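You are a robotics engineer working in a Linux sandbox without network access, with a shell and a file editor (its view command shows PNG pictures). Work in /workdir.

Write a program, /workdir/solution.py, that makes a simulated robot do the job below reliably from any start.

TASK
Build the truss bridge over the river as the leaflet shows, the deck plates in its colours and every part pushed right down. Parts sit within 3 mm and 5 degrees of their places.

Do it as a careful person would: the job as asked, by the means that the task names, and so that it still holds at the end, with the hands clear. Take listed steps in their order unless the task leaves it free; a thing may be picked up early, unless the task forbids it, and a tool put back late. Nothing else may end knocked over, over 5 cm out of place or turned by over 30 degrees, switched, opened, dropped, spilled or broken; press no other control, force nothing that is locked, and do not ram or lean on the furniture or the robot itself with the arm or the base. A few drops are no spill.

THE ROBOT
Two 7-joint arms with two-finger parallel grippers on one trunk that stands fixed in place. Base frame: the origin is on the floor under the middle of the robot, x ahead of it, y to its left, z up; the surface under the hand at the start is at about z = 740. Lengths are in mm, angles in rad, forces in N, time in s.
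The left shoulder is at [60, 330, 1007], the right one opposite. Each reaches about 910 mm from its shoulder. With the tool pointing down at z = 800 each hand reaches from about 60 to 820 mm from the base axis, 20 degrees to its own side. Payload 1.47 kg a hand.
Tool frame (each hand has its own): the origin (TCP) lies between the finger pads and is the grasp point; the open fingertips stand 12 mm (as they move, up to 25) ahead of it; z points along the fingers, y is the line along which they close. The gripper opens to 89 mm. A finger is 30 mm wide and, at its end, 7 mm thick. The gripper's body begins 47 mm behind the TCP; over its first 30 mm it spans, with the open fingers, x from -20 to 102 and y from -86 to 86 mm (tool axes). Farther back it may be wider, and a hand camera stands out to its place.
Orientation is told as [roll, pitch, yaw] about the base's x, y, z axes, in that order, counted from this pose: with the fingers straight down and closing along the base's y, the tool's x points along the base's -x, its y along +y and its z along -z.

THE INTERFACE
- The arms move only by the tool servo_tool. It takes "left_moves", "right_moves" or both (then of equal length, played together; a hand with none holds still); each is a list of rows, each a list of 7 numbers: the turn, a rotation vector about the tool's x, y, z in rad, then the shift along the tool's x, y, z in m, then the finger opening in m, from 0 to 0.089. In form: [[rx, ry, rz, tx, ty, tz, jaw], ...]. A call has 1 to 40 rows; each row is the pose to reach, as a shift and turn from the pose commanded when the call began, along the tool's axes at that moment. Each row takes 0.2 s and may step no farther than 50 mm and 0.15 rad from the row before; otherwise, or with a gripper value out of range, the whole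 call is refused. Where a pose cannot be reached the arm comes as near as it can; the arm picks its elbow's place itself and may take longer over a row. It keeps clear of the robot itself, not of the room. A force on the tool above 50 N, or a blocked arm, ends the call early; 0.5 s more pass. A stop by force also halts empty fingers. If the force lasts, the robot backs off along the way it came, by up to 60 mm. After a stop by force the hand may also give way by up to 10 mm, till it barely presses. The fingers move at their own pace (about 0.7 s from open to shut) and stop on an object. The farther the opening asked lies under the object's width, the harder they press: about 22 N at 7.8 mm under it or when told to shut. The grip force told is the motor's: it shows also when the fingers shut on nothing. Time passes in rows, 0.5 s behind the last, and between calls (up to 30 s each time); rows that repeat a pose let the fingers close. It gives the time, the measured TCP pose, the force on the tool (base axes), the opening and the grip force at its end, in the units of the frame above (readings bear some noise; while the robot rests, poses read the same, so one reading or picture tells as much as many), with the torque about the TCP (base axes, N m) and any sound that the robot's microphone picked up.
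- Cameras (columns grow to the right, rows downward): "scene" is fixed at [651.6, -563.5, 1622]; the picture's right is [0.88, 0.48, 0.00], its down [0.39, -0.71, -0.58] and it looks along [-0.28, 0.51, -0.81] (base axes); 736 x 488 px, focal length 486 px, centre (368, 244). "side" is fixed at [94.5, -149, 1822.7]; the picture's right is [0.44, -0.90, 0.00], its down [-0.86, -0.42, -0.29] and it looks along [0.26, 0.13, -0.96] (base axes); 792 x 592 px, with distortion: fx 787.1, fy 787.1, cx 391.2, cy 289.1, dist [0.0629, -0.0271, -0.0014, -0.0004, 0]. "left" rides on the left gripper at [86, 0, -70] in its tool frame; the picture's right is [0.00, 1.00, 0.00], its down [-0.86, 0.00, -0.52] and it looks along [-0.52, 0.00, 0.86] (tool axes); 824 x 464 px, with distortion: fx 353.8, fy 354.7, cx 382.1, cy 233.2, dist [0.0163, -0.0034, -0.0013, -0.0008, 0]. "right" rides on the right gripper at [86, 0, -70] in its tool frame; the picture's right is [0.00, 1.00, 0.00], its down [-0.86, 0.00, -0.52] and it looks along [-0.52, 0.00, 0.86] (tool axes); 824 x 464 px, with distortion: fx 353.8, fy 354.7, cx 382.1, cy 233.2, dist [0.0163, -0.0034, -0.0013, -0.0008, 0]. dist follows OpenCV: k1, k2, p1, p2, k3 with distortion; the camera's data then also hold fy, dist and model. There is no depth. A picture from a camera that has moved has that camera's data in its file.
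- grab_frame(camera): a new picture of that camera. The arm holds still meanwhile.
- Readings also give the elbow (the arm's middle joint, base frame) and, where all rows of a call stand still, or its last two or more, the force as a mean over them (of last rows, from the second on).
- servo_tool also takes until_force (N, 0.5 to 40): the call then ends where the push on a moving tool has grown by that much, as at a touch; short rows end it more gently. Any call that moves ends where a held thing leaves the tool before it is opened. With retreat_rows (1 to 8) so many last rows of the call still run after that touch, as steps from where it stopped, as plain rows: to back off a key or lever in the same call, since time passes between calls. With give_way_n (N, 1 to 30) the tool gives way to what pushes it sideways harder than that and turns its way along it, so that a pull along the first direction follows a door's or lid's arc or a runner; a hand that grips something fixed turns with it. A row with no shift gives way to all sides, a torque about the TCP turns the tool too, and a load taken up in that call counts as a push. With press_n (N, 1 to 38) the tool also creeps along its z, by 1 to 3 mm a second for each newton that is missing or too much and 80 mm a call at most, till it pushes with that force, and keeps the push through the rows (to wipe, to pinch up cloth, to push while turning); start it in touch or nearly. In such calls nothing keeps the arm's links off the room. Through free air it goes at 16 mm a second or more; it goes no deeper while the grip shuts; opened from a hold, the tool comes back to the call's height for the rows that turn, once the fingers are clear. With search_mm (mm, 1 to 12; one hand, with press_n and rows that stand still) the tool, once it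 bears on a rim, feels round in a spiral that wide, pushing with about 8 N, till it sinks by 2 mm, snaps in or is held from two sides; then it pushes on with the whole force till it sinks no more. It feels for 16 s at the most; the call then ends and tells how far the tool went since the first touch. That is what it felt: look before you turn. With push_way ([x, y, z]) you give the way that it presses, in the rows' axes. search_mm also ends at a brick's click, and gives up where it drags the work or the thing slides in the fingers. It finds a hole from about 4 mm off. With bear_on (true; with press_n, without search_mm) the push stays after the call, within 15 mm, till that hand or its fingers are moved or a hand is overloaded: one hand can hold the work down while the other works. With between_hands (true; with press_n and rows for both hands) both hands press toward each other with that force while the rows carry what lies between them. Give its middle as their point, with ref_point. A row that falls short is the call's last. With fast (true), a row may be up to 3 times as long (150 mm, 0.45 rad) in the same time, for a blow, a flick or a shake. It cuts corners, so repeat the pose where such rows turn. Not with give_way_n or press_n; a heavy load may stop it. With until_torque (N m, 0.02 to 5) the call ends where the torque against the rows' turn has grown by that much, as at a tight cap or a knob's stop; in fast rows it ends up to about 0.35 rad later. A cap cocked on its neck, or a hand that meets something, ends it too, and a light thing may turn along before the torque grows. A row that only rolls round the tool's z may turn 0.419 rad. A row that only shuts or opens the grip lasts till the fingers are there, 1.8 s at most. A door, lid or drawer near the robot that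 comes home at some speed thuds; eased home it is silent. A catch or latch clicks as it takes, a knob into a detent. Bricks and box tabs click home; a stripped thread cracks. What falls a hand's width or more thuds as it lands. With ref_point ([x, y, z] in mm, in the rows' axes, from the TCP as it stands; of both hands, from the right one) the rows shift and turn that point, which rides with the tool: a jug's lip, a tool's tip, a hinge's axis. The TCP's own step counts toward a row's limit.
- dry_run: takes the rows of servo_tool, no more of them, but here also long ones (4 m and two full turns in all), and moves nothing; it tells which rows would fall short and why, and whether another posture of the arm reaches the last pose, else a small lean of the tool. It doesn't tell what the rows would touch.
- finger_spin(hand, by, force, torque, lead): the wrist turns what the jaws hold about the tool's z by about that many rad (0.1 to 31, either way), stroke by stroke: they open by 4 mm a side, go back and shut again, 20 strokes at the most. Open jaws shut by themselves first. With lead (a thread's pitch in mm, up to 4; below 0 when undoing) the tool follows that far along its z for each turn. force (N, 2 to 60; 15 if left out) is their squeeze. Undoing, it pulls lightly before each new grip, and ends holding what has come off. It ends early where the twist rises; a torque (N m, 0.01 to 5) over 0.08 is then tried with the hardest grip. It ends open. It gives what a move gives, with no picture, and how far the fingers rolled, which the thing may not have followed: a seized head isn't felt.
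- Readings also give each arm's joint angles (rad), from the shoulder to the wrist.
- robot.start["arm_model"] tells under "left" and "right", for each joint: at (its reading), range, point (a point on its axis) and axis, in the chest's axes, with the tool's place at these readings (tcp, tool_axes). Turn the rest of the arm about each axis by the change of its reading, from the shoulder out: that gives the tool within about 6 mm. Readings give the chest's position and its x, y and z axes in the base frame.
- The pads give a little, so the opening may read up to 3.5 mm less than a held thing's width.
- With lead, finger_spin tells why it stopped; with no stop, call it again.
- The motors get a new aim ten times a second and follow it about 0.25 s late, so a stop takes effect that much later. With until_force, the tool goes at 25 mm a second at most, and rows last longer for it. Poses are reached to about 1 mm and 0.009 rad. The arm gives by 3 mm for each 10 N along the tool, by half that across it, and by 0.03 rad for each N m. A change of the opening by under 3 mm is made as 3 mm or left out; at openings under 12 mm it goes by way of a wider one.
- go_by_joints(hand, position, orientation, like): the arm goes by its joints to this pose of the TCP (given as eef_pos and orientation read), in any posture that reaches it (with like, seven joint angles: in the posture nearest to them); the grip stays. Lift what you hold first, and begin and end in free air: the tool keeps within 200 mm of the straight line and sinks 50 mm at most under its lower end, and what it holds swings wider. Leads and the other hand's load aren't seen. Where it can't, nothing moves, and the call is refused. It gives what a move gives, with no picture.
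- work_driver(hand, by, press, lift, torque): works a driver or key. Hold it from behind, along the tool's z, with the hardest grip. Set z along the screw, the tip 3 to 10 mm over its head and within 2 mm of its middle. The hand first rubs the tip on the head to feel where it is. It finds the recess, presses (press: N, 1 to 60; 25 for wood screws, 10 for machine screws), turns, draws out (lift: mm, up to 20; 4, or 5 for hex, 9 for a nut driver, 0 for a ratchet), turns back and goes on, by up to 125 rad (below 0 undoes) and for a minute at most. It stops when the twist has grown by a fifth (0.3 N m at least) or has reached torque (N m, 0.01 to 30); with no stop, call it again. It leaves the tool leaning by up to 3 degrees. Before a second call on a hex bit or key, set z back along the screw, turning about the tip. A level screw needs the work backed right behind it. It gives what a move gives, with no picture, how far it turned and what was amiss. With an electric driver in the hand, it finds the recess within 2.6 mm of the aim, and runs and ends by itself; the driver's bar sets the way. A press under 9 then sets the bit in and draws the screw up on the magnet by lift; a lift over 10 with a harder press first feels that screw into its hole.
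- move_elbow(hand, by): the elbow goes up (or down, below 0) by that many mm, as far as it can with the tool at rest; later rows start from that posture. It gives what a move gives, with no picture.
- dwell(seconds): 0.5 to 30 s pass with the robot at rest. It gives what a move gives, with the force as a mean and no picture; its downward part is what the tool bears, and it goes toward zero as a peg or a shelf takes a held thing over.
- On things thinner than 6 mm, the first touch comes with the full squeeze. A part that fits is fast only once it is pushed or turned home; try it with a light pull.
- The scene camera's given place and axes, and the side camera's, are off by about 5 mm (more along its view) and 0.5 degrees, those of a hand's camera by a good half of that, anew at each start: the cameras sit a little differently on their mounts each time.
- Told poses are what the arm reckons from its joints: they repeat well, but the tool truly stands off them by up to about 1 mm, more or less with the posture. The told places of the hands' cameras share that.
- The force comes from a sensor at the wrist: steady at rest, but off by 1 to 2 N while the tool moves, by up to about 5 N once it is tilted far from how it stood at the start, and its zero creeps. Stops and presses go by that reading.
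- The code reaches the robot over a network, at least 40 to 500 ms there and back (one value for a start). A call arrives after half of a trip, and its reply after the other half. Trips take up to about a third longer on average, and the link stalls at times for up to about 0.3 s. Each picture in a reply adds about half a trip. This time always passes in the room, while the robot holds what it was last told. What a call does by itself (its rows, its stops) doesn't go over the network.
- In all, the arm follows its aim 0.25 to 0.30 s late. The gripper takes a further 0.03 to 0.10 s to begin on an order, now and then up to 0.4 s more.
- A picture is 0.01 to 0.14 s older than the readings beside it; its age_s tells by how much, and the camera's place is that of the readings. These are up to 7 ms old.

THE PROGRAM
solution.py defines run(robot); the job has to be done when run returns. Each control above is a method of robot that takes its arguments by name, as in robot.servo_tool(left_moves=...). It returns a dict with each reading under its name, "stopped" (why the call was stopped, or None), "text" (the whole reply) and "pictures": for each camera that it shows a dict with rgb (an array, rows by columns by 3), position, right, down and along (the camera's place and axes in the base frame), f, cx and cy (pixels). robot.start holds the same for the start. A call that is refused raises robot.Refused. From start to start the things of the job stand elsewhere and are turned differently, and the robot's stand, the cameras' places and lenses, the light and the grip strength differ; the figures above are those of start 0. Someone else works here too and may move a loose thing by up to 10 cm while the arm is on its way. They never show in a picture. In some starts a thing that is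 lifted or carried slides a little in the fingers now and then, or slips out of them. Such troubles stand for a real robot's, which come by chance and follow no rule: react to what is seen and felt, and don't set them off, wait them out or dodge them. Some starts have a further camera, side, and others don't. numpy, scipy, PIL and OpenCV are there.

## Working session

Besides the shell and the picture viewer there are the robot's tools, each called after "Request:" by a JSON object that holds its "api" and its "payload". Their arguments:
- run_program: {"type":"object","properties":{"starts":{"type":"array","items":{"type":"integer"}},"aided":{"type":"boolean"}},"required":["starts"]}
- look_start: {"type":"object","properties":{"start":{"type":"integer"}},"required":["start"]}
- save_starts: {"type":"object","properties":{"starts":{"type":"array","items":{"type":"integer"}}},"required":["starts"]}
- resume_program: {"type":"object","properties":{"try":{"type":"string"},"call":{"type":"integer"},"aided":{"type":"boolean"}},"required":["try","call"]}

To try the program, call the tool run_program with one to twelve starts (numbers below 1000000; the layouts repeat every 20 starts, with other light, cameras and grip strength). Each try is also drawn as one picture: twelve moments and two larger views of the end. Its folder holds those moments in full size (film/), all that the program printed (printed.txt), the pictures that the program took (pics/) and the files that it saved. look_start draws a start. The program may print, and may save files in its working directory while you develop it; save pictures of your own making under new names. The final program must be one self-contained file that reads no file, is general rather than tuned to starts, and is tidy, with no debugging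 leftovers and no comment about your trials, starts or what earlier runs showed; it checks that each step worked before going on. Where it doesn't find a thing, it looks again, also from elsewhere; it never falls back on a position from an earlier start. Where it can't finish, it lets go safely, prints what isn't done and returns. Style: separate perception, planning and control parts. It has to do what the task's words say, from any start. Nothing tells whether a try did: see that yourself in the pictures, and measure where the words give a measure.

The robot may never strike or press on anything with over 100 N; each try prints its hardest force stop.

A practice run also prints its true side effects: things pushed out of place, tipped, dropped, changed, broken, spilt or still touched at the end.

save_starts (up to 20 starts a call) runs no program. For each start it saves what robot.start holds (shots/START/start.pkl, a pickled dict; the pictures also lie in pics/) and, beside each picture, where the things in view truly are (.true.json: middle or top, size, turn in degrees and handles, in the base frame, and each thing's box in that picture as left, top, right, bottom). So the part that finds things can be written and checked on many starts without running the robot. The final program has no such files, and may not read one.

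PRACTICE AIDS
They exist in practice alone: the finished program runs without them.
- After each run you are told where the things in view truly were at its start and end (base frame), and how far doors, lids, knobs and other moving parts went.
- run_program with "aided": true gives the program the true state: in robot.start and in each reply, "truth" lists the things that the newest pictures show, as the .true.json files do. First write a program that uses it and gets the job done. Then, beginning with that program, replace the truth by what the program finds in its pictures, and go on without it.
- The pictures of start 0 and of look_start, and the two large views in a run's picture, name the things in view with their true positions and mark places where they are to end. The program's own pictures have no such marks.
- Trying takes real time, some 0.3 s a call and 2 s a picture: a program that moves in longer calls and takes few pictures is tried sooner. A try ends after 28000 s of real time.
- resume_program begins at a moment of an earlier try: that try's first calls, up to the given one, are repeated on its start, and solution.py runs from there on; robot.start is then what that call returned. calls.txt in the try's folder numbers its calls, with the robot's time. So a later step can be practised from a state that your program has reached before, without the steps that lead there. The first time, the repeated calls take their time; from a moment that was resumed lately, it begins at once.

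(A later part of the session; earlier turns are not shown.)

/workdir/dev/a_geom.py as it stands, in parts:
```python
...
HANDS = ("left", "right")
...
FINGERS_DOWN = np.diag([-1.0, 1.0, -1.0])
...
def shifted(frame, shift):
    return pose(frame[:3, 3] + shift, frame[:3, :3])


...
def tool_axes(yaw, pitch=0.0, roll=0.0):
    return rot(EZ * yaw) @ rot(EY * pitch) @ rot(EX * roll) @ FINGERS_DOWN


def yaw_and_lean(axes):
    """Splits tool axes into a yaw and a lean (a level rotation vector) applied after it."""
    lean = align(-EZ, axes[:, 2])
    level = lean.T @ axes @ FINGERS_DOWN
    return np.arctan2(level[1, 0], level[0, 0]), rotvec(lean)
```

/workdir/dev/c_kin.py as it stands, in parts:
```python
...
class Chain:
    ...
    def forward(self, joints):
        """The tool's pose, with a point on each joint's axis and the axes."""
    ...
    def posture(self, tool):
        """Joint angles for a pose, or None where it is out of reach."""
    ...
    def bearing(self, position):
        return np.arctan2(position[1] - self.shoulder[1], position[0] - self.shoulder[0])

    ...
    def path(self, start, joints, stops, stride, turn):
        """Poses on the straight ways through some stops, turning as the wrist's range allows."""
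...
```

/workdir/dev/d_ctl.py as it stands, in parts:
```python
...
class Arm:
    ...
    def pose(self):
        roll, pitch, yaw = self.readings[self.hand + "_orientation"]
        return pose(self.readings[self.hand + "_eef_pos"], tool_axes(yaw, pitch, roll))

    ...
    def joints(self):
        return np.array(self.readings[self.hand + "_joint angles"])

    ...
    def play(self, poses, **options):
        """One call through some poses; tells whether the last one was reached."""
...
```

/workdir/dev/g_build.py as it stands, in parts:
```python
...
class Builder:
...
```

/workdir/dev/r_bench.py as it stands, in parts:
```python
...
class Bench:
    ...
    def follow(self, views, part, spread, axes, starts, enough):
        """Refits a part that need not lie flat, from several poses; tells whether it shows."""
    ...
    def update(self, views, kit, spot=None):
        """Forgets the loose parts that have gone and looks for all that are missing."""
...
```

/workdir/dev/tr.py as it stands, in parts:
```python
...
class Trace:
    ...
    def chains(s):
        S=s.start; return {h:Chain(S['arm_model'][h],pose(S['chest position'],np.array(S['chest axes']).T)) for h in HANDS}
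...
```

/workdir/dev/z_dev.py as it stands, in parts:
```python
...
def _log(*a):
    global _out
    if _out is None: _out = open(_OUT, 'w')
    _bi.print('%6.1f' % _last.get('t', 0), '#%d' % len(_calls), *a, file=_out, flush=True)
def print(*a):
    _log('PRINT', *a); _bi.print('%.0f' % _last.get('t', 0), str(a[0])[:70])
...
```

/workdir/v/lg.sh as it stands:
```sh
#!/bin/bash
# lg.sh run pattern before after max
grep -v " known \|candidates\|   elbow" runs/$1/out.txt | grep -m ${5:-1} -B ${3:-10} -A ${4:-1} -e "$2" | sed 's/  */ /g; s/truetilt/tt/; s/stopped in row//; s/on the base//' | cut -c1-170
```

```bash
cd /workdir && v/lg.sh 017_start319 "did not get" 32 24 1; echo ......; v/lg.sh 017_start316 "did not get" 26 14 1
```

```text
 276.2 #131 picked 32.0 27.8 to [470.4 215.1 785.3]
 280.4 #133 follow True 0.83 wood pier at [471. 215.9 816.4] tilt 0.9 | err [-1. 0.9 0.4] tt 1
 280.4 #133 seated None base at [469.4 110.7 758.5] tilt 0.0 | err [-0.6 0.7 0.5] tt 0
 285.0 #135 lowered 6.9 F [0.1, -0.1, -0.9] off [0.7 0. 6.9] [-0.3 -0.4 0.2]
 293.4 #136 STOP  3 (left hand): it sank and bears again, or is held from two sides; the commanded pose is now the measured one
 293.4 #136 TXT the left tool went since the first touch: [-2.7, -1.0, -0.9]
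 293.4 #136 pressed {'search_mm': 3} [-2.4 -0.6 -8.3] F [0.9, 0.6, 1.2]
 294.8 #137 pressed {} [ 0.2 0. -0.3] F [-2.4, 1.0, 8.5]
 294.8 #138 follow True 0.84 wood pier at [468.3 215.3 785.2] tilt 0.4 | err [-0.7 1.3 0.2] tt 0
 294.8 #138 seats True [[-1.1, -0.5, -0.5], [-1.1, -0.4, -0.1]]
 303.4 #144 follow True 0.64 wood pier at [468.3 214.9 786. ] tilt 0.7 | err [-0.7 0.9 1. ] tt 0
 303.4 #144 seats True [[-1.1, -0.8, 0.3], [-1.1, -0.6, 0.8]]
 303.4 #144 seated wood pier at [468.2 214.8 785.9] tilt 0.0 | err [-0.8 0.8 0.9] tt 0
 303.4 #144 Move right wood pier at [ 617.1 -343.9 769.3] tilt 0.0 | err [0.1 0.1 0.3] tt 0 pick [ 617.1 -343.9 794.9] [0.0, 0.0, -1.0] jaw 50 the pier at (105, 0) 
 312.9 #148 confirm True 0.88 wood pier at [ 617.6 -343.6 769.3] tilt 0.0 | err [0.6 0.4 0.3] tt 0
 320.4 #152 follow True 0.84 wood pier at [ 616.9 -344.5 769.1] tilt 0.4 | err [-0.1 0.5 0.1] tt 0
 322.9 #153 picked 32.0 28.0 to [469.1 5.7 785.5]
 330.6 #156 follow True 0.86 wood pier at [468.7 6.8 815.3] tilt 0.2 | err [-0.3 -0.2 -0.7] tt 0
 330.6 #156 seated None base at [468.1 109.8 758.2] tilt 0.0 | err [-0.9 -0.2 0.2] tt 0
 336.0 #158 lowered -0.2 F [0.5, -0.4, 0.2] off [ 0.1 0.2 -0.2] [-0.2 -0.1 0.3]
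 337.3 #159 pressed {} [0. 0.2 0. ] F [-2.0, -4.5, 10.2]
 337.3 #160 follow True 0.85 wood pier at [468.8 5. 784.9] tilt 0.2 | err [-0.2 0. -0.1] tt 0
 337.3 #160 seats True [[0.2, 0.1, -0.3], [0.2, 0.3, -0.2]]
 345.0 #166 follow True 0.77 wood pier at [470.1 5.9 784.7] tilt 0.2 | err [ 0.1 -0.1 -0.3] tt 0
 345.0 #166 seats True [[1.6, 1.0, -0.5], [1.6, 1.1, -0.4]]
 345.0 #166 seated wood pier at [470.1 5.9 784.8] tilt 0.0 | err [ 0.1 -0.1 -0.2] tt 0
 345.0 #166 Move left wood girder at [369.4 112.5 760.3] tilt 0.0 | err [0.4 2.5 0.3] tt 0 pick [369.4 112.5 776.2] [0.0, 0.0, -1.0] jaw 55 the girder at (0, 0) 
 355.7 #170 confirm True 0.87 wood girder at [369. 110.8 760.3] tilt 0.0 | err [0. 0.8 0.3] tt 0
 362.4 #174 follow True 0.85 wood girder at [369.6 111.3 760. ] tilt 0.3 | err [ 0.6 1.3 -0. ] tt 0
 364.9 #175 picked 46.1 27.7 to [469.1 110.4 810.3]
 366.4 #176 TXT left hand out of reach, approached as far as the arm can: row 1
 371.4 #177 TXT left hand out of reach, approached as far as the arm can: row 20 (row 20: joint 6, 7 at its end (1 is at the shoulder); short by 7.0 mm and 0.087 rad)
 371.4 #177 PRINT The left hand did not get where it was to go.
 375.1 #180 TXT left hand out of reach, approached as far as the arm can: row 1
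 379.7 #182 follow True 0.81 wood girder at [368.7 110.6 790.7] tilt 0.2 | err [ 0.7 0.6 -0.3] tt 0
 385.3 #184 lowered -0.2 F [0.1, -0.2, -0.1] off [ 0.5 -0.2 -0.2] [ 0.1 0. -0.1]
 390.4 #189 confirm True 0.73 wood girder at [369.9 110.5 760.3] tilt 0.0 | err [0.9 0.5 0.3] tt 0
 407.4 #196 TXT left hand out of reach, approached as far as the arm can: row 16 (row 16: joint 6, 7 at its end (1 is at the shoulder); short by 2.0 mm and 0.122 rad)
 407.4 #196 PRINT The left hand did not get where it was to go.
 408.4 #197 TXT left hand out of reach, approached as far as the arm can: row 1
 417.4 #200 confirm True 0.66 blue plate at [480.4 461.2 756.3] tilt 0.0 | err [-0.6 0.2 0.3] tt 0
 417.4 #200 confirm True 0.54 blue plate at [ 607.4 -180.9 756.3] tilt 0.0 | err [1.4 0.1 0.3] tt 0
 417.4 #200 confirm True 0.57 yellow plate at [403.5 444.8 756.3] tilt 0.0 | err [-1.5 -0.2 0.3] tt 0
 417.4 #200 confirm True 0.56 red plate at [ 520. -195.1 756.3] tilt 0.0 | err [-2. 1.9 0.3] tt 0
 417.4 #200 confirm True 0.79 wood girder at [369. 110.1 760.3] tilt 0.0 | err [0. 0.1 0.3] tt 0
 417.4 #200 confirm True 0.64 wood tie at [ 471.2 -108.9 759.3] tilt 0.0 | err [0.2 0.1 0.3] tt 0
 417.4 #200 Move left wood girder at [369. 110.1 760.3] tilt 0.0 | err [0. 0.1 0.3] tt 0 pick [369. 110.1 776.2] [-0.0, 0.0, -1.0] jaw 55 the girder at (0, 0) 
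 430.2 #203 confirm True 0.86 wood girder at [369.1 110.5 760.3] tilt 0.0 | err [0.1 0.5 0.3] tt 0
 436.9 #207 follow True 0.86 wood girder at [368.7 111. 759.8] tilt 0.2 | err [ 0.7 1. -0.2] tt 0
 439.4 #208 picked 46.1 28.3 to [469.1 110.4 810.3]
 441.1 #209 TXT left hand out of reach, approached as far as the arm can: row 1
 446.1 #210 TXT left hand out of reach, approached as far as the arm can: row 20 (row 20: joint 6, 7 at its end (1 is at the shoulder); short by 7.0 mm and 0.087 rad)
 446.1 #210 PRINT The left hand did not get where it was to go.
 449.8 #213 TXT left hand out of reach, approached as far as the arm can: row 1
 454.4 #215 follow True 0.81 wood girder at [369.2 110.2 791.1] tilt 0.3 | err [0.2 1.2 0.1] tt 0
 459.9 #217 lowered -0.3 F [0.2, 0.3, 0.9] off [ 0.5 -0.3 -0.3] [ 0. -0.2 0.1]
 465.2 #222 confirm True 0.86 wood girder at [369.5 110. 760.3] tilt 0.0 | err [0.5 1. 0.3] tt 0
......
 816.3 #389 TXT right hand out of reach, approached as far as the arm can: row 17 (row 17: joint 1, 7 at its end (1 is at the shoulder); short by 4.0 mm and 0.157 rad)
 816.3 #389 PRINT The part slipped out of the fingers.
 819.0 #391 TXT right hand out of reach, approached as far as the arm can: row 2 (row 2: joint 1, 7 at its end (1 is at the shoulder); short by 9.0 mm and 0.017 rad)
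 823.5 #393 follow True 0.78 wood tie at [ 484.4 -215.1 786.1] tilt 90.4 | err [-0.6 0.9 0.1] tt 91
 828.6 #395 lowered -0.4 F [-0.5, 0.5, 0.8] off [ 0.8 0.1 -0.4] [-0. -0.6 -0.4]
 836.4 #400 confirm True 0.74 wood tie at [ 485.3 -215.5 757. ] tilt 90.0 | err [ 0.3 0.5 -0. ] tt 90
 854.5 #408 confirm True 0.76 wood tie at [ 485.7 -216.4 757. ] tilt 90.0 | err [ 0.7 -0.4 -0. ] tt 90
 854.5 #408 Move right wood tie at [ 485.7 -216.4 757. ] tilt 90.0 | err [ 0.7 -0.4 -0. ] tt 90 pick [ 481.6 -214.5 780.7] [0.64, -0.29, -0.71] jaw 34 None
 859.8 #410 confirm True 0.82 wood tie at [ 485. -216. 757.] tilt 90.0 | err [-0. 0. -0.] tt 90
 867.6 #414 PRINT The fingers did not close on the tie.
 885.1 #422 confirm False 0.01 wood tie at [ 485. -216. 757.] tilt 90.0 | err [-50. -18. -0.] tt 90
 885.1 #422 Move right wood tie at [ 535.3 -198.5 757. ] tilt 90.0 | err [ 0.3 -0.5 -0. ] tt 90 pick [ 539.4 -200.3 780.7] [-0.65, 0.29, -0.71] jaw 34 None
 898.3 #425 confirm True 0.81 wood tie at [ 535.8 -198.3 757. ] tilt 90.0 | err [ 0.8 -0.3 -0. ] tt 90
 904.6 #429 follow True 0.77 wood tie at [ 536. -197.6 757.7] tilt 89.9 | err [-0. -0.6 0.7] tt 90
 906.9 #430 picked 16.0 27.2 to [ 519.5 -214.5 795. ]
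 911.4 #432 follow True 0.81 wood tie at [ 519.1 -214.2 824.3] tilt 90.1 | err [ 0.1 -0.2 0.3] tt 90
 916.3 #434 lowered 0.6 F [-0.3, -0.3, 1.2] off [-0.6 0.1 0.6] [ 0.2 -0.8 -0.4]
 921.7 #439 confirm True 0.70 wood tie at [ 517.4 -214.5 795. ] tilt 90.0 | err [ 0.4 -0.5 -0. ] tt 90
 921.7 #439 Move right wood tie at [ 517.4 -214.5 795. ] tilt 90.0 | err [ 0.4 -0.5 -0. ] tt 90 pick [ 516.4 -238.4 832.4] [0.03, 0.87, -0.5] jaw 30 None
 927.2 #441 confirm True 0.87 wood tie at [ 516.5 -214.3 795. ] tilt 90.0 | err [-0.5 -0.3 -0. ] tt 90
 933.5 #445 follow False 0.39 wood tie at [ 516.5 -214.3 795. ] tilt 90.0 | err [-1.5 -1.3 -0. ] tt 91
 936.0 #446 PRINT The fingers did not close on the tie.
 938.8 #448 TXT right hand out of reach, approached as far as the arm can: row 1
 943.6 #451 TXT right hand out of reach, approached as far as the arm can: row 1
 948.5 #454 TXT right hand out of reach, approached as far as the arm can: row 1
 952.1 #455 TXT right hand out of reach, approached as far as the arm can: row 14 (row 14: joint 6, 7 at its end (1 is at the shoulder); short by 2.0 mm and 0.122 rad)
 952.1 #455 PRINT The right hand did not get where it was to go.
 952.1 #455 confirm True 0.66 wood tie at [ 519.2 -212.7 795. ] tilt 90.0 | err [ 0.2 0.3 -0. ] tt 90
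 952.1 #455 Move right wood tie at [ 519.2 -212.7 795. ] tilt 90.0 | err [ 0.2 0.3 -0. ] tt 90 pick [ 518.3 -236.6 832.4] [0.03, 0.87, -0.5] jaw 30 None
 953.9 #456 TXT right hand out of reach, approached as far as the arm can: row 1
 955.4 #457 TXT right hand out of reach, approached as far as the arm can: row 1 (row 1: joint 6, 7 at its end (1 is at the shoulder); short by 3.0 mm and 0.105 rad)
 955.4 #457 PRINT The right hand did not get where it was to go.
 955.4 #457 Move right wood tie at [ 519.2 -212.7 795. ] tilt 90.0 | err [ 0.2 0.3 -0. ] tt 90 pick [ 518.4 -235.8 837.5] [0.03, 0.71, -0.71] jaw 30 None
 956.9 #458 TXT right hand out of reach, approached as far as the arm can: row 1
 958.1 #459 TXT right hand out of reach, approached as far as the arm can: row 1 (row 1: joint 6, 7 at its end (1 is at the shoulder); short by 3.0 mm and 0.105 rad)
 958.1 #459 PRINT The right hand did not get where it was to go.
 958.1 #459 Move right wood tie at [ 519.2 -212.7 795. ] tilt 90.0 | err [ 0.2 0.3 -0. ] tt 90 pick [ 518.3 -236.6 832.4] [0.03, 0.87, -0.5] jaw 30 None
 959.6 #460 TXT right hand out of reach, approached as far as the arm can: row 1
 964.3 #462 confirm True 0.86 wood tie at [ 518.3 -213. 795. ] tilt 90.0 | err [-0.7 0. -0. ] tt 90
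 970.6 #466 follow True 0.51 wood tie at [ 518.2 -213.3 794. ] tilt 90.0 | err [-0.8 -0.3 -1. ] tt 90
 972.9 #467 picked 12.0 9.8 to [ 489.5 -214.5 759. ]
```

```bash
cd /workdir && export OMP_NUM_THREADS=1 OPENBLAS_NUM_THREADS=1; cat > v/j1.py <<'EOF'
import sys; sys.path.insert(0,'dev')
from tr import *
T=Trace(sys.argv[1]); hand=sys.argv[2]; ch=T.chains()[hand]
print(ch.limits.T)
for n in range(int(sys.argv[3]),int(sys.argv[4])+1):
    name,kw,r=T.calls[n-1]
    if name=='grab_frame' or isinstance(r,str): continue
    if name=='servo_tool' and hand+'_moves' not in kw: continue
    ro,pi,ya=r[hand+'_orientation']; tool=pose(r[hand+'_eef_pos'],tool_axes(ya,pi,ro)); up=ch.posture(tool)
    print(n,name[:5],len(kw.get(hand+'_moves',[])) or kw.get('by',''),np.round(tool[:3,3]),'yaw %.2f'%yaw_and_lean(tool[:3,:3])[0],'z',tool[:3,2].round(2),'J',np.array(r[hand+'_joint angles']).round(2),'U',None if up is None else up.round(2),'elb',np.round(r[hand+'_elbow']))
EOF
python v/j1.py 017_start319 left 140 210
```

```text
[[-3.05 -2.02 -3.05 -0.05 -3.05 -1.66 -3.05]
 [ 3.05  2.06  3.05  3.16  3.05  3.11  3.05]]
140 servo 3 [431. 215. 794.] yaw -3.14 z [ 0.53  0.01 -0.85] J [-1.35 -0.38  1.68  2.91 -0.41 -0.36  0.87] U [ 0.21  0.03  0.    2.63 -2.1   0.13  2.28] elb [  86.  207. 1277.]
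141 servo 6 [390. 214. 860.] yaw -3.14 z [ 0.53  0.   -0.85] J [-1.   -0.75  1.09  2.75 -1.77 -0.57  2.15] U [ 0.23 -0.42  0.    2.96 -1.12  0.14  1.31] elb [  -0.  152. 1238.]
143 servo 3 [389. 284. 870.] yaw 3.14 z [ 0.53  0.   -0.85] J [-1.06 -0.63  0.85  2.83 -1.78 -0.56  1.81] U [ 0.05 -0.58  0.    3.11 -0.49  0.06  0.53] elb [  23.  184. 1264.]
145 move_ 17.122301990558753 [389. 284. 870.] yaw -3.14 z [ 0.53  0.01 -0.85] J [-0.93 -0.55  0.74  2.81 -1.88 -0.46  1.89] U [ 0.05 -0.58  0.    3.11 -0.51  0.06  0.55] elb [  16.  212. 1277.]
146 servo 14 [ 340.  475. 1000.] yaw 1.57 z [ 0.  0. -1.] J [-1.72 -0.08  1.18  1.98 -3.06 -1.19  1.  ] U [-0.48 -0.56  0.    2.46 -0.    1.24 -2.05] elb [ 109.  333. 1301.]
167 move_ 28.082670305385136 [ 340.  475. 1000.] yaw 1.57 z [ 0.  0. -1.] J [-1.71 -0.08  1.18  1.98 -3.06 -1.19  1.  ] U [-0.48 -0.56  0.    2.46 -0.    1.24 -2.05] elb [ 108.  333. 1301.]
169 servo 15 [369. 113. 854.] yaw 1.57 z [-0.    0.01 -1.  ] J [-1.59 -0.7   1.83  2.03 -2.35 -1.06  1.43] U [ 0.61 -0.12 -0.    2.53 -0.    0.74 -0.95] elb [ 114.  131. 1221.]
171 servo 1 [369. 111. 827.] yaw 1.57 z [-0.  0. -1.] J [-1.64 -0.73  1.91  2.05 -2.31 -1.    1.4 ] U [ 0.62 -0.05  0.    2.55 -0.    0.64 -0.96] elb [ 124.  126. 1214.]
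172 servo 10 [369. 112. 776.] yaw 1.57 z [-0.    0.01 -1.  ] J [-1.71 -0.8   2.01  2.09 -2.19 -0.92  1.31] U [ 0.62  0.1  -0.    2.58 -0.01  0.47 -0.95] elb [ 139.  114. 1196.]
173 servo 3 [369. 112. 776.] yaw 1.57 z [-0.  0. -1.] J [-1.71 -0.79  2.01  2.09 -2.19 -0.92  1.31] U [ 0.62  0.09 -0.    2.58 -0.    0.47 -0.95] elb [ 139.  114. 1197.]
175 servo 4 [369. 111. 806.] yaw 1.57 z [-0.  0. -1.] J [-1.66 -0.75  1.95  2.07 -2.26 -0.96  1.37] U [ 0.62  0.   -0.    2.57 -0.    0.57 -0.95] elb [ 129.  122. 1208.]
176 move_ 91.65834015275686 [370. 111. 806.] yaw 1.57 z [-0.  0. -1.] J [-2.05 -0.49  2.51  2.   -2.74 -0.78  1.8 ] U [ 0.62  0.   -0.    2.57 -0.    0.58 -0.95] elb [ 167.  189. 1246.]
177 servo 26 [383. 112. 859.] yaw -2.69 z [-0.  0. -1.] J [-1.59 -1.42  1.4   2.06 -1.79 -1.65  3.06] U [ 0.59 -0.1   0.    2.49 -0.    0.75  1.05] elb [ 117.   43. 1061.]
178 servo 3 [383. 112. 859.] yaw -2.69 z [-0.  0. -1.] J [-1.59 -1.42  1.4   2.06 -1.79 -1.65  3.06] U [ 0.6  -0.1   0.    2.49 -0.    0.75  1.05] elb [ 117.   43. 1061.]
179 servo 2 [382. 113. 873.] yaw -2.70 z [ 0.  0. -1.] J [-1.59 -1.38  1.38  2.05 -1.83 -1.65  3.06] U [ 0.59 -0.13  0.    2.48  0.    0.8   1.03] elb [ 117.   45. 1072.]
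180 move_ 232.09752598670661 [382. 113. 874.] yaw -2.70 z [ 0.  0. -1.] J [-1.59 -1.38  1.38  2.05 -1.83 -1.66  3.06] U [ 0.59 -0.13  0.    2.48  0.    0.8   1.03] elb [ 117.   45. 1073.]
181 servo 19 [368. 111. 807.] yaw 1.57 z [ 0. -0. -1.] J [-1.58 -0.92  1.78  2.11 -2.08 -1.1   1.21] U [ 0.62 -0.    0.    2.58 -0.    0.57 -0.96] elb [ 113.   91. 1176.]
183 servo 4 [369. 110. 792.] yaw 1.57 z [ 0. -0. -1.] J [-1.6  -0.94  1.82  2.12 -2.04 -1.07  1.2 ] U [ 0.62  0.04  0.    2.58 -0.    0.51 -0.96] elb [ 117.   88. 1170.]
184 servo 10 [369. 111. 776.] yaw 1.57 z [ 0.  0. -1.] J [-1.62 -0.96  1.85  2.12 -2.01 -1.05  1.18] U [ 0.62  0.09 -0.    2.58 -0.    0.47 -0.95] elb [ 122.   84. 1163.]
185 servo 3 [369. 111. 776.] yaw 1.57 z [ 0.  0. -1.] J [-1.62 -0.96  1.85  2.12 -2.01 -1.05  1.18] U [ 0.62  0.09 -0.    2.58 -0.    0.47 -0.95] elb [ 122.   84. 1163.]
186 servo 6 [369. 111. 857.] yaw 1.57 z [ 0.  0. -1.] J [-1.52 -0.9   1.66  2.06 -2.16 -1.21  1.27] U [ 0.62 -0.13 -0.    2.53 -0.    0.74 -0.95] elb [ 102.   96. 1186.]
188 servo 3 [299. 112. 866.] yaw 1.57 z [ 0. -0. -1.] J [-1.21 -0.83  1.5   2.28 -2.21 -1.16  1.33] U [ 0.74 -0.35  0.    2.7  -0.    0.78 -0.83] elb [  34.  111. 1206.]
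190 move_ 93.87821655332186 [299. 111. 867.] yaw 1.57 z [ 0.  0. -1.] J [-1.6  -0.23  2.23  2.17 -2.9  -0.84  2.05] U [ 0.74 -0.34  0.    2.7  -0.    0.79 -0.83] elb [ 104.  234. 1285.]
191 servo 12 [311. 101. 930.] yaw 0.17 z [ 0. -0. -1.] J [-1.74 -0.14  2.42  2.02 -3.03 -1.01  0.79] U [ 0.74 -0.4   0.    2.55  0.    0.99 -2.24] elb [ 108.  258. 1292.]
193 move_ 5.751581043887427 [311. 101. 930.] yaw 0.17 z [ 0. -0. -1.] J [-1.74 -0.14  2.42  2.02 -3.03 -1.01  0.79] U [ 0.74 -0.4   0.    2.55  0.    0.99 -2.24] elb [ 108.  257. 1292.]
194 servo 13 [365. 131. 939.] yaw 1.74 z [ 0.07 -0.43 -0.9 ] J [-1.78  0.02  2.02  2.2  -2.6  -0.84  1.62] U [ 0.41 -0.49  0.    2.68  0.55  0.78 -1.36] elb [ 110.  323. 1300.]
196 servo 19 [397. 155. 931.] yaw -2.58 z [ 0.02 -0.07 -1.  ] J [-1.68 -1.21  1.31  2.05 -1.95 -1.65  3.06] U [ 0.45 -0.29  0.    2.46  0.07  0.93  0.98] elb [ 140.   68. 1123.]
197 move_ 179.44228391621004 [397. 155. 931.] yaw -2.58 z [ 0.02 -0.07 -1.  ] J [-1.68 -1.21  1.31  2.05 -1.95 -1.65  3.06] U [ 0.45 -0.29  0.    2.46  0.07  0.93  0.98] elb [ 140.   68. 1124.]
198 servo 19 [ 341.  475. 1000.] yaw 1.56 z [ 0. -0. -1.] J [-2.06 -0.27  1.36  1.99 -2.86 -1.22  0.76] U [-0.48 -0.55  0.    2.45  0.    1.24 -2.05] elb [ 137.  294. 1292.]
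202 servo 15 [368. 110. 856.] yaw 1.56 z [-0. -0. -1.] J [-1.54 -0.85  1.7   2.05 -2.19 -1.17  1.29] U [ 0.62 -0.13  0.    2.53  0.01  0.74 -0.96] elb [ 105.  103. 1195.]
204 servo 1 [369. 111. 827.] yaw 1.56 z [-0. -0. -1.] J [-1.57 -0.88  1.76  2.08 -2.14 -1.12  1.25] U [ 0.62 -0.05  0.    2.56  0.01  0.64 -0.97] elb [ 111.   98. 1186.]
205 servo 10 [369. 111. 776.] yaw 1.56 z [-0. -0. -1.] J [-1.64 -0.92  1.88  2.12 -2.04 -1.02  1.19] U [ 0.62  0.09  0.    2.58  0.01  0.47 -0.97] elb [ 126.   91. 1172.]
206 servo 3 [368. 111. 776.] yaw 1.57 z [-0. -0. -1.] J [-1.64 -0.92  1.88  2.12 -2.04 -1.02  1.19] U [ 0.62  0.09  0.    2.58  0.01  0.47 -0.97] elb [ 126.   91. 1172.]
208 servo 4 [369. 110. 806.] yaw 1.57 z [-0. -0. -1.] J [-1.6  -0.9   1.81  2.1  -2.1  -1.08  1.23] U [ 0.62  0.    0.    2.57  0.01  0.57 -0.96] elb [ 117.   95. 1180.]
209 move_ 119.65340790161736 [368. 110. 806.] yaw 1.57 z [-0. -0. -1.] J [-2.05 -0.48  2.52  2.01 -2.74 -0.78  1.8 ] U [ 0.62  0.    0.    2.57  0.01  0.57 -0.97] elb [ 167.  191. 1248.]
210 servo 26 [383. 112. 859.] yaw -2.69 z [-0.  0. -1.] J [-1.59 -1.42  1.39  2.06 -1.79 -1.65  3.06] U [ 0.59 -0.1  -0.    2.49 -0.    0.75  1.04] elb [ 117.   43. 1061.]
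```

```bash
cd /workdir && export OMP_NUM_THREADS=1 OPENBLAS_NUM_THREADS=1; cat > v/j2.py <<'EOF'
import sys; sys.path.insert(0,'dev')
from tr import *
tot=0
for d in sorted(glob.glob('runs/01[2-7]_start*/trace.pkl')):
    run=d.split('/')[1]; T=Trace(run); C=T.chains(); state={h:'' for h in HANDS}; ev=[]
    for n,(name,kw,r) in enumerate(T.calls,1):
        if isinstance(r,str): ev.append(f'#{n} REFUSED {name}'); continue
        if name=='grab_frame': continue
        hand=kw.get('hand') or ('left' if 'left_moves' in kw else 'right'); J=np.array(r[hand+'_joint angles'])
        s=('W' if J[5]<0 else '')+('w' if J[5]>=0 and abs(J[4])>2 else '')+('S' if abs(J[2])>1.57 else '')
        ro,pi,ya=r[hand+'_orientation']; tool=pose(r[hand+'_eef_pos'],tool_axes(ya,pi,ro))
        if s!=state[hand]:
            U=C[hand].posture(tool)
            ev.append(f"#{n}{hand[0]}{'e' if name=='move_elbow' else ''}:{s or 'ok'}"+(f"(l{np.degrees(np.arccos(-tool[2,2])):.0f},u6 {U[5] if U is not None else 9:.1f})" if not state[hand] else '')); state[hand]=s
        if name=='servo_tool' and 'short by' in r['text']: ev.append(f'#{n}!')
    if ev: print(run,' '.join(ev)[:420])
EOF
python v/j2.py
```

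```text
012_start111 #60r:S(l0,u6 0.6) #63r:ok #240l:S(l0,u6 0.7)
012_start113 #91l:w(l32,u6 0.2) #93l:ok #139l:S(l0,u6 0.8)
012_start115 #58r:W(l30,u6 0.0) #64r:ok #116r:S(l45,u6 0.6) #118r:WS #123r:ok #162l:S(l0,u6 0.7) #167l:ok
012_start116 #291r:S(l55,u6 1.5) #320r:wS #322r:S
012_start118 #140r:S(l0,u6 0.8) #149r:ok
012_start121 #90l:S(l0,u6 0.8) #98l:ok
012_start126 #36r:S(l45,u6 0.9) #44r:ok #144r:S(l0,u6 0.4) #147r:ok
012_start129 #57l:S(l60,u6 1.0) #75l:ok
013_start200 #204r:S(l1,u6 0.4) #207r:ok #271r:S(l1,u6 0.7) #276r:ok
013_start202 #95l:S(l0,u6 0.7) #100l:ok
013_start203 #410r:W(l30,u6 -0.0) #412r:ok
013_start204 #131r:S(l0,u6 0.4) #134r:ok #431l:S(l60,u6 1.1) #433l:ok
013_start205 #83l:S(l60,u6 1.1) #90l:ok #174r:S(l0,u6 0.8)
013_start208 #89r:S(l0,u6 0.5) #92r:ok #93re:S(l0,u6 0.6) #94r:ok
013_start212 #165r:S(l0,u6 0.4) #168r:ok
013_start213 #88r:S(l0,u6 0.5) #93r:ok #117l:S(l0,u6 0.7) #121l:ok #153r:S(l1,u6 0.8) #163r:ok #165re:S(l6,u6 1.1) #197r:ok #204r:S(l1,u6 1.0) #391re:ok
013_start218 #482l:S(l62,u6 1.2) #526l:ok #543le:S(l1,u6 1.2)
015_start201 #24r:WS(l49,u6 0.4) #29r:W #31r:ok
017_start303 #88r:S(l0,u6 0.5) #93r:ok
017_start305 #145r:S(l2,u6 1.0) #197r:ok #200r:S(l0,u6 0.6) #339re:ok
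017_start306 #44r:S(l45,u6 0.9) #52r:ok #164r:S(l0,u6 0.4) #167r:ok #254l:S(l1,u6 0.8) #262l:ok
017_start307 #44r:W(l45,u6 -0.7) #46r:WS #52r:ok #111le:S(l1,u6 0.8) #148l:ok
017_start308 #110r:S(l0,u6 0.5) #113r:ok #114re:S(l0,u6 0.6) #115r:ok
017_start309 #65l:S(l60,u6 1.0) #83l:ok #128l:S(l0,u6 0.6) #259l:ok #262l:S(l0,u6 0.9) #263le:ok
017_start310 #174l:S(l1,u6 0.8) #182l:ok
017_start311 #69r:S(l0,u6 0.6) #72r:ok #81r:w(l45,u6 0.3) #88! #99r:ok #109r:w(l45,u6 0.3) #116r:ok #425l:W(l55,u6 -1.1) #432l:ok #449l:WS(l32,u6 -0.3) #449! #452l:ok #454l:W(l59,u6 0.9) #457l:ok #462l:S(l0,u6 1.0) #470l:ok #479l:wS(l30,u6 -0.3) #484l:W #488l:WS #514! #516l:W #516! #518! #520! #522! #524! #526! #528! #530! #532! #534! #536! #538! #540! #542!
017_start314 #184l:S(l0,u6 0.8) #192l:ok
017_start315 #84r:W(l30,u6 0.0) #90r:ok #100r:WS(l60,u6 1.1) #108! #110! #122! #123! #124!
017_start316 #255r:S(l58,u6 1.2) #263r:wS #271r:S #389r:WS #389! #391! #397r:S #399r:ok #431r:w(l44,u6 0.2) #438r:ok #440r:W(l60,u6 1.4) #455r:WS #455! #457! #459! #461r:W #474r:WS #478r:W #487! #495! #498! #499! #501r:WS
017_start319 #78l:w(l60,u6 0.9) #83l:ok #111l:w(l45,u6 0.5) #114l:ok #132l:W(l31,u6 0.1) #136l:WS #141l:W #169l:WS #177l:W #177! #181l:WS #188l:W #190le:WS #196l:W #196! #202l:WS #210l:W #210! #214l:WS #221l:W #223le:WS #229l:W #229! #235l:WS #243l:W #243! #247l:WS #254l:W #256le:WS #262l:W #262! #268l:WS #276l:W #276! #280l:WS #287l:W #289le:WS #295l:W #295! #301l:WS #309l:W #309! #313l:WS #320l:W #322le:WS #328l:W #328! #334l:W
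```

```bash
cd /workdir && export OMP_NUM_THREADS=1 OPENBLAS_NUM_THREADS=1; cat > v/j3.py <<'EOF'
import sys; sys.path.insert(0,'dev')
from tr import *
for run,hand,n in [('017_start319','left',143),('017_start319','left',189),('017_start319','left',196),('017_start311','left',516),('017_start315','right',119),('017_start315','right',124),('017_start316','right',455),('017_start316','right',499)]:
    T=Trace(run); ch=T.chains()[hand]; r=T.calls[n-1][2]; J=np.array(r[hand+'_joint angles']); tool=ch.forward(J)[0]; J0=J
    high=np.array([430,tool[1,3],1100])
    for s in np.linspace(0,1,20):
        J2=ch.follow(pose(tool[:3,3]*(1-s)+s*high,tool[:3,:3]),J); J=J if J2 is None else J2
    out=[]
    for goal in (pose(high,tool_axes(ch.bearing(high)+np.pi)),pose((400,400*ch.side,1100),tool_axes(ch.side*np.pi/2))):
        U=ch.posture(goal); P=np.array([ch.forward(J+(U-J)*s)[0][:3,3] for s in np.linspace(0,1,30)])
        d=goal[:3,3]-high; t=np.clip((P-high)@d/(d@d+1e-9),0,1); dev=np.linalg.norm(P-high-t[:,None]*d,axis=1)
        out.append('dev %.0f zmin %.0f xmax %.0f'%(dev.max(),P[:,2].min(),P[:,0].max()))
    print(run,n,J0.round(1),J.round(1),out)
EOF
python v/j3.py; cat v/res.py v/x_truss.py
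```

```text
017_start319 143 [-1.1 -0.6  0.8  2.8 -1.8 -0.6  1.8] [-1.6 -0.9  0.8  2.1 -2.1 -1.4  2.3] ['dev 357 zmin 1100 xmax 546', 'dev 351 zmin 1100 xmax 546']
# res.py run call [extra.py]: builds solution.py that resumes with the state of a trace at the last picture up to `call`
import sys,os,base64,subprocess; sys.path.insert(0,'/workdir/dev')
from tr import *
T=Trace(sys.argv[1]); n=max(m for m in T.states if m<=int(sys.argv[2])); x=T.states[n]
start={k:v for k,v in T.start.items() if k in('arm_model','chest position','chest axes')}
parts=list(x['parts'])
if x['held']: parts.pop(x['held'][0])
state=dict(start=start,seat={h:T.final(h)['seat'] for h in HANDS},cast={h:T.final(h)['cast'] for h in HANDS},site=x['site'],leaflet=x['leaflet'],parts=parts,hand=x['hand'])
subprocess.run(['./mk.sh','dev'],cwd='/workdir')
open('/workdir/solution.py','a').write('''
import base64 as _b64
_S = _pk.loads(_b64.b64decode(%r))
_init = Builder.__init__
def _resumed(s, robot):
    pic = dict(right=[0, 1, 0], down=[1, 0, 0], along=[0, 0, -1], position=[0, 0, 0])
    robot.start = {**_S['start'], **robot.start, 'pictures': {h: pic for h in HANDS}}
    _init(s, robot)
def _prepare(s):
    for h, a in s.arms.items(): a.seat, a.cast = _S['seat'][h], _S['cast'][h]
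    s.arm = s.arms[_S['hand']]; b = s.bench = Bench(_S['site']); b.leaflet = Solids(*_S['leaflet']); b.parts = []
    s.planner = Planner(b, {h: a.chain for h, a in s.arms.items()})
    s.steps = building_steps(Part(BASE, None, b.site), ['red', 'yellow', 'blue', 'blue', 'yellow', 'red'])
    s.kit = sorted(((p.shape, p.tint) for st in s.steps for p in st), key=lambda k: (PLATE, TRUSS, GIRDER, PIER, TIE).index(k[0]))
    for name, tint, f, seated in _S['parts']:
        p = Part(globals()[name.upper()], tint, f); p.seated = seated; b.parts.append(p)
        for pl in sum(s.steps, []):
            if seated and pl.shape is p.shape and gap(f, b.site @ pl.nominal)[0] < 8: pl.part = p
    b.slots.update({pl: (pl.shape, pl.goal()) for pl in s.open_places()})
    s.doubt = s.arm.pose[:3, 3]
Builder.__init__, Builder.prepare = _resumed, _prepare
''' % base64.b64encode(pickle.dumps(state)).decode() + (open(sys.argv[3]).read() if len(sys.argv)>3 else ''))
_open = Builder.open_places
def _few(s):
    p = _open(s)
    return p if p and p[0].shape is TRUSS and p[0].nominal[1, 3] < 0 else []
Builder.open_places = _few; Builder.MOST_SETBACKS = 3
_plan = Planner.plan
Planner.plan = lambda s, part, place: None if np.abs(apply(inverse(s.bench.site), part.frame[:3, 3]) - [0, 153, 43]).max() < 8 else _plan(s, part, place)Traceback (most recent call last):
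  File "/workdir/v/j3.py", line 4, in <module>
    T=Trace(run); ch=T.chains()[hand]; r=T.calls[n-1][2]; J=np.array(r[hand+'_joint angles']); tool=ch.forward(J)[0]; J0=J
                                                                     ~^^^^^^^^^^^^^^^^^^^^^^
KeyError: 'left_joint angles'
```

```bash
cd /workdir && export OMP_NUM_THREADS=1 OPENBLAS_NUM_THREADS=1; sed -i "s/'left',189/'left',188/; s/'right',119/'right',118/" v/j3.py; python v/j3.py; cat > v/x_swing.py <<'EOF'
def _build(s):
    arm = s.arm = s.arms['left']; ch = arm.chain
    high = np.array([430, 250, 1100.])
    print('J', arm.joints.round(2).tolist())
    arm.play([shifted(arm.aim, (high - arm.aim[:3, 3]) * k / 10) for k in range(1, 11)])
    J0 = arm.joints; print('J', J0.round(2).tolist())
    goal = pose(high, tool_axes(ch.bearing(high) + np.pi)); U = ch.posture(goal)
    def go(tool, like):
        yaw, pitch, roll = Rotation.from_matrix(tool[:3, :3] @ FINGERS_DOWN).as_euler("ZYX")
        try:
            r = arm.robot.go_by_joints(hand=arm.hand, position=tool[:3, 3].tolist(), orientation=[roll, pitch, yaw], like=like.tolist())
            arm.readings.update(r); arm.aim = arm.pose
            _log('went', like.round(2).tolist(), arm.joints.round(2).tolist(), r['t'], tool[:3, 3], arm.pose[:3, 3])
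        except arm.robot.Refused as e:
            _log('refused', e)
    go(goal, U)
    J = arm.joints
    if J[5] > 0:
        for k in (1, 2, 3): q = J + (J0 - J) * k / 3; go(ch.forward(q)[0], q)
        J = arm.joints
    for k in (1, 2, 3): q = J + (U - J) * k / 3; go(ch.forward(q)[0], q)
Builder.build = _build
Builder.withdraw = lambda s: None
EOF
python v/res.py 017_start319 146 v/x_swing.py; sed -n 144,148p runs/017_start319/calls.txt | cut -c1-150
```

```text
017_start319 143 [-1.1 -0.6  0.8  2.8 -1.8 -0.6  1.8] [-1.6 -0.9  0.8  2.1 -2.1 -1.4  2.3] ['dev 357 zmin 1100 xmax 546', 'dev 351 zmin 1100 xmax 546']
017_start319 188 [-1.2 -0.8  1.5  2.3 -2.2 -1.2  1.3] [-1.9 -0.9  1.5  1.2 -2.2 -1.9  1.4] ['dev 499 zmin 1100 xmax 575', 'dev 475 zmin 1100 xmax 557']
017_start319 196 [-1.7 -1.2  1.3  2.  -1.9 -1.7  3.1] [-1.9 -0.9  1.3  1.4 -2.1 -1.9  3.3] ['dev 473 zmin 1100 xmax 571', 'dev 461 zmin 1100 xmax 565']
017_start311 516 [ 2.1 -1.1 -1.2  2.   2.1 -1.7 -3.1] [ 2.3 -0.9 -1.2  1.6  2.3 -1.8 -3.3] ['dev 435 zmin 1100 xmax 596', 'dev 431 zmin 1100 xmax 590']
2163 solution.py
144 303.6 s grab_frame
145 305.1 s move_elbow
146 308.8 s servo_tool
147 312.9 s servo_tool
148 313.1 s grab_frameTraceback (most recent call last):
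  File "/workdir/v/j3.py", line 4, in <module>
    T=Trace(run); ch=T.chains()[hand]; r=T.calls[n-1][2]; J=np.array(r[hand+'_joint angles']); tool=ch.forward(J)[0]; J0=J
                                                                     ~^^^^^^^^^^^^^^^^^^^^^^
KeyError: 'right_joint angles'
```

Request:
{"api": "resume_program", "payload": {"try": "017_start319", "call": 146, "aided": true}}

```text
start 319: the program ran to its end; ended at 329 s after 8 calls; force stops 0; side effects: none; picture: runs/018_start319/film.png
truly, at the start (base frame, mm): bridge pier middle [702.0, 403.0, 756.0], turned 164.0 degrees; bridge pier middle [526.0, -308.0, 769.0], turned -119.0 degrees; pegged girder middle [369.0, 110.0, 760.0], turned -90.0 degrees; deck plate middle [522.0, -197.0, 756.0], turned 26.0 degrees; deck plate middle [405.0, 445.0, 756.0], turned -90.0 degrees; deck plate middle [481.0, 461.0, 756.0], turned 51.0 degrees; deck plate middle [606.0, -181.0, 756.0], turned 93.0 degrees; deck plate middle [349.0, -235.0, 756.0], turned -64.0 degrees; deck plate middle [566.0, 473.0, 756.0], turned -143.0 degrees; side truss middle [573.0, 110.0, 798.0], turned -90.0 degrees; side truss middle [623.0, 110.0, 798.0], turned -90.0 degrees; notched tie middle [405.0, 337.0, 759.0], turned 101.0 degrees; notched tie middle [490.0, 327.0, 759.0], turned 175.0 degrees; notched tie middle [471.0, -109.0, 759.0], turned 98.0 degrees; river base middle [470.0, 110.0, 758.0], turned -90.0 degrees; bridge project board middle [495.0, 110.0, 752.0], turned -90.0 degrees
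truly, at the end (base frame, mm): bridge pier middle [469.0, 214.0, 785.0], turned -90.0 degrees; bridge pier middle [617.0, -344.0, 769.0], turned -119.0 degrees; pegged girder middle [369.0, 110.0, 760.0], turned -90.0 degrees; deck plate middle [522.0, -197.0, 756.0], turned 26.0 degrees; deck plate middle [405.0, 445.0, 756.0], turned -90.0 degrees; deck plate middle [481.0, 461.0, 756.0], turned 51.0 degrees; deck plate middle [606.0, -181.0, 756.0], turned 93.0 degrees; deck plate middle [349.0, -235.0, 756.0], turned -64.0 degrees; deck plate middle [566.0, 473.0, 756.0], turned -143.0 degrees; side truss middle [573.0, 110.0, 798.0], turned -90.0 degrees; side truss middle [623.0, 110.0, 798.0], turned -90.0 degrees; notched tie middle [405.0, 337.0, 759.0], turned 101.0 degrees; notched tie middle [490.0, 327.0, 759.0], turned 175.0 degrees; notched tie middle [471.0, -109.0, 759.0], turned 98.0 degrees; red plug middle [596.0, -419.0, 747.0], turned -1.0 degrees; green plug middle [566.0, -519.0, 747.0], turned -1.0 degrees
0 J
312 J
329 Not done:
```

```bash
cd /workdir; cut -c1-260 runs/018_start319/out.txt
```

```text
   0.0 #0 PRINT J [-1.72, -0.08, 1.18, 1.98, -3.06, -1.19, 1.0]
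 311.5 #1 PRINT J [-1.99, -0.54, 1.64, 1.45, -2.61, -1.64, 1.27]
 316.4 #2 went [0.21, -0.33, 0.0, 1.99, 0.0, 1.48, 0.0] [0.2, -0.33, 0.01, 1.99, 0.0, 1.48, -0.01] 316.4 [ 430.  250. 1100.] [ 430.3  250.1 1100.3]
 318.6 #3 went [-0.53, -0.4, 0.55, 1.81, -0.87, 0.44, 0.42] [-0.51, -0.4, 0.54, 1.81, -0.88, 0.44, 0.42] 318.6 [ 599.5  279.8 1414.4] [ 600.   279.8 1413.8]
 320.6 #4 went [-1.26, -0.47, 1.09, 1.63, -1.74, -0.6, 0.85] [-1.25, -0.46, 1.09, 1.63, -1.76, -0.59, 0.86] 320.6 [ 596.6   83.9 1316.2] [ 596.6   83.5 1316.3]
 322.8 #5 went [-1.99, -0.54, 1.64, 1.45, -2.61, -1.64, 1.27] [-1.98, -0.56, 1.6, 1.46, -2.58, -1.65, 1.25] 322.8 [ 430.6  251.1 1100.5] [ 430.7  251.1 1100.2]
 324.9 #6 went [-1.25, -0.48, 1.06, 1.64, -1.72, -0.61, 0.83] [-1.24, -0.48, 1.06, 1.64, -1.73, -0.61, 0.84] 324.9 [ 594.9   88.  1321.7] [ 594.1   87.6 1321.7]
 327.0 #7 went [-0.52, -0.41, 0.53, 1.82, -0.86, 0.44, 0.42] [-0.54, -0.42, 0.54, 1.82, -0.85, 0.42, 0.41] 327.0 [ 596.8  284.5 1416.8] [ 596.6  285.1 1416.5]
 329.3 #8 went [0.21, -0.33, 0.0, 1.99, 0.0, 1.48, 0.0] [0.2, -0.33, 0.01, 1.99, 0.01, 1.48, -0.01] 329.3 [ 430.  250. 1100.] [ 430.1  249.7 1099.7]
 329.3 #8 PRINT Not done: the pier at (-105, 0) on the base, the pier at (105, 0) on the base, the girder at (0, 0) on the base, the blue plate at (-22, 0) on the base, the blue plate at (22, 0) on the base, the yellow plate at (-66, 0) on the base, the yellow
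 329.3 #8 cpu 0
```

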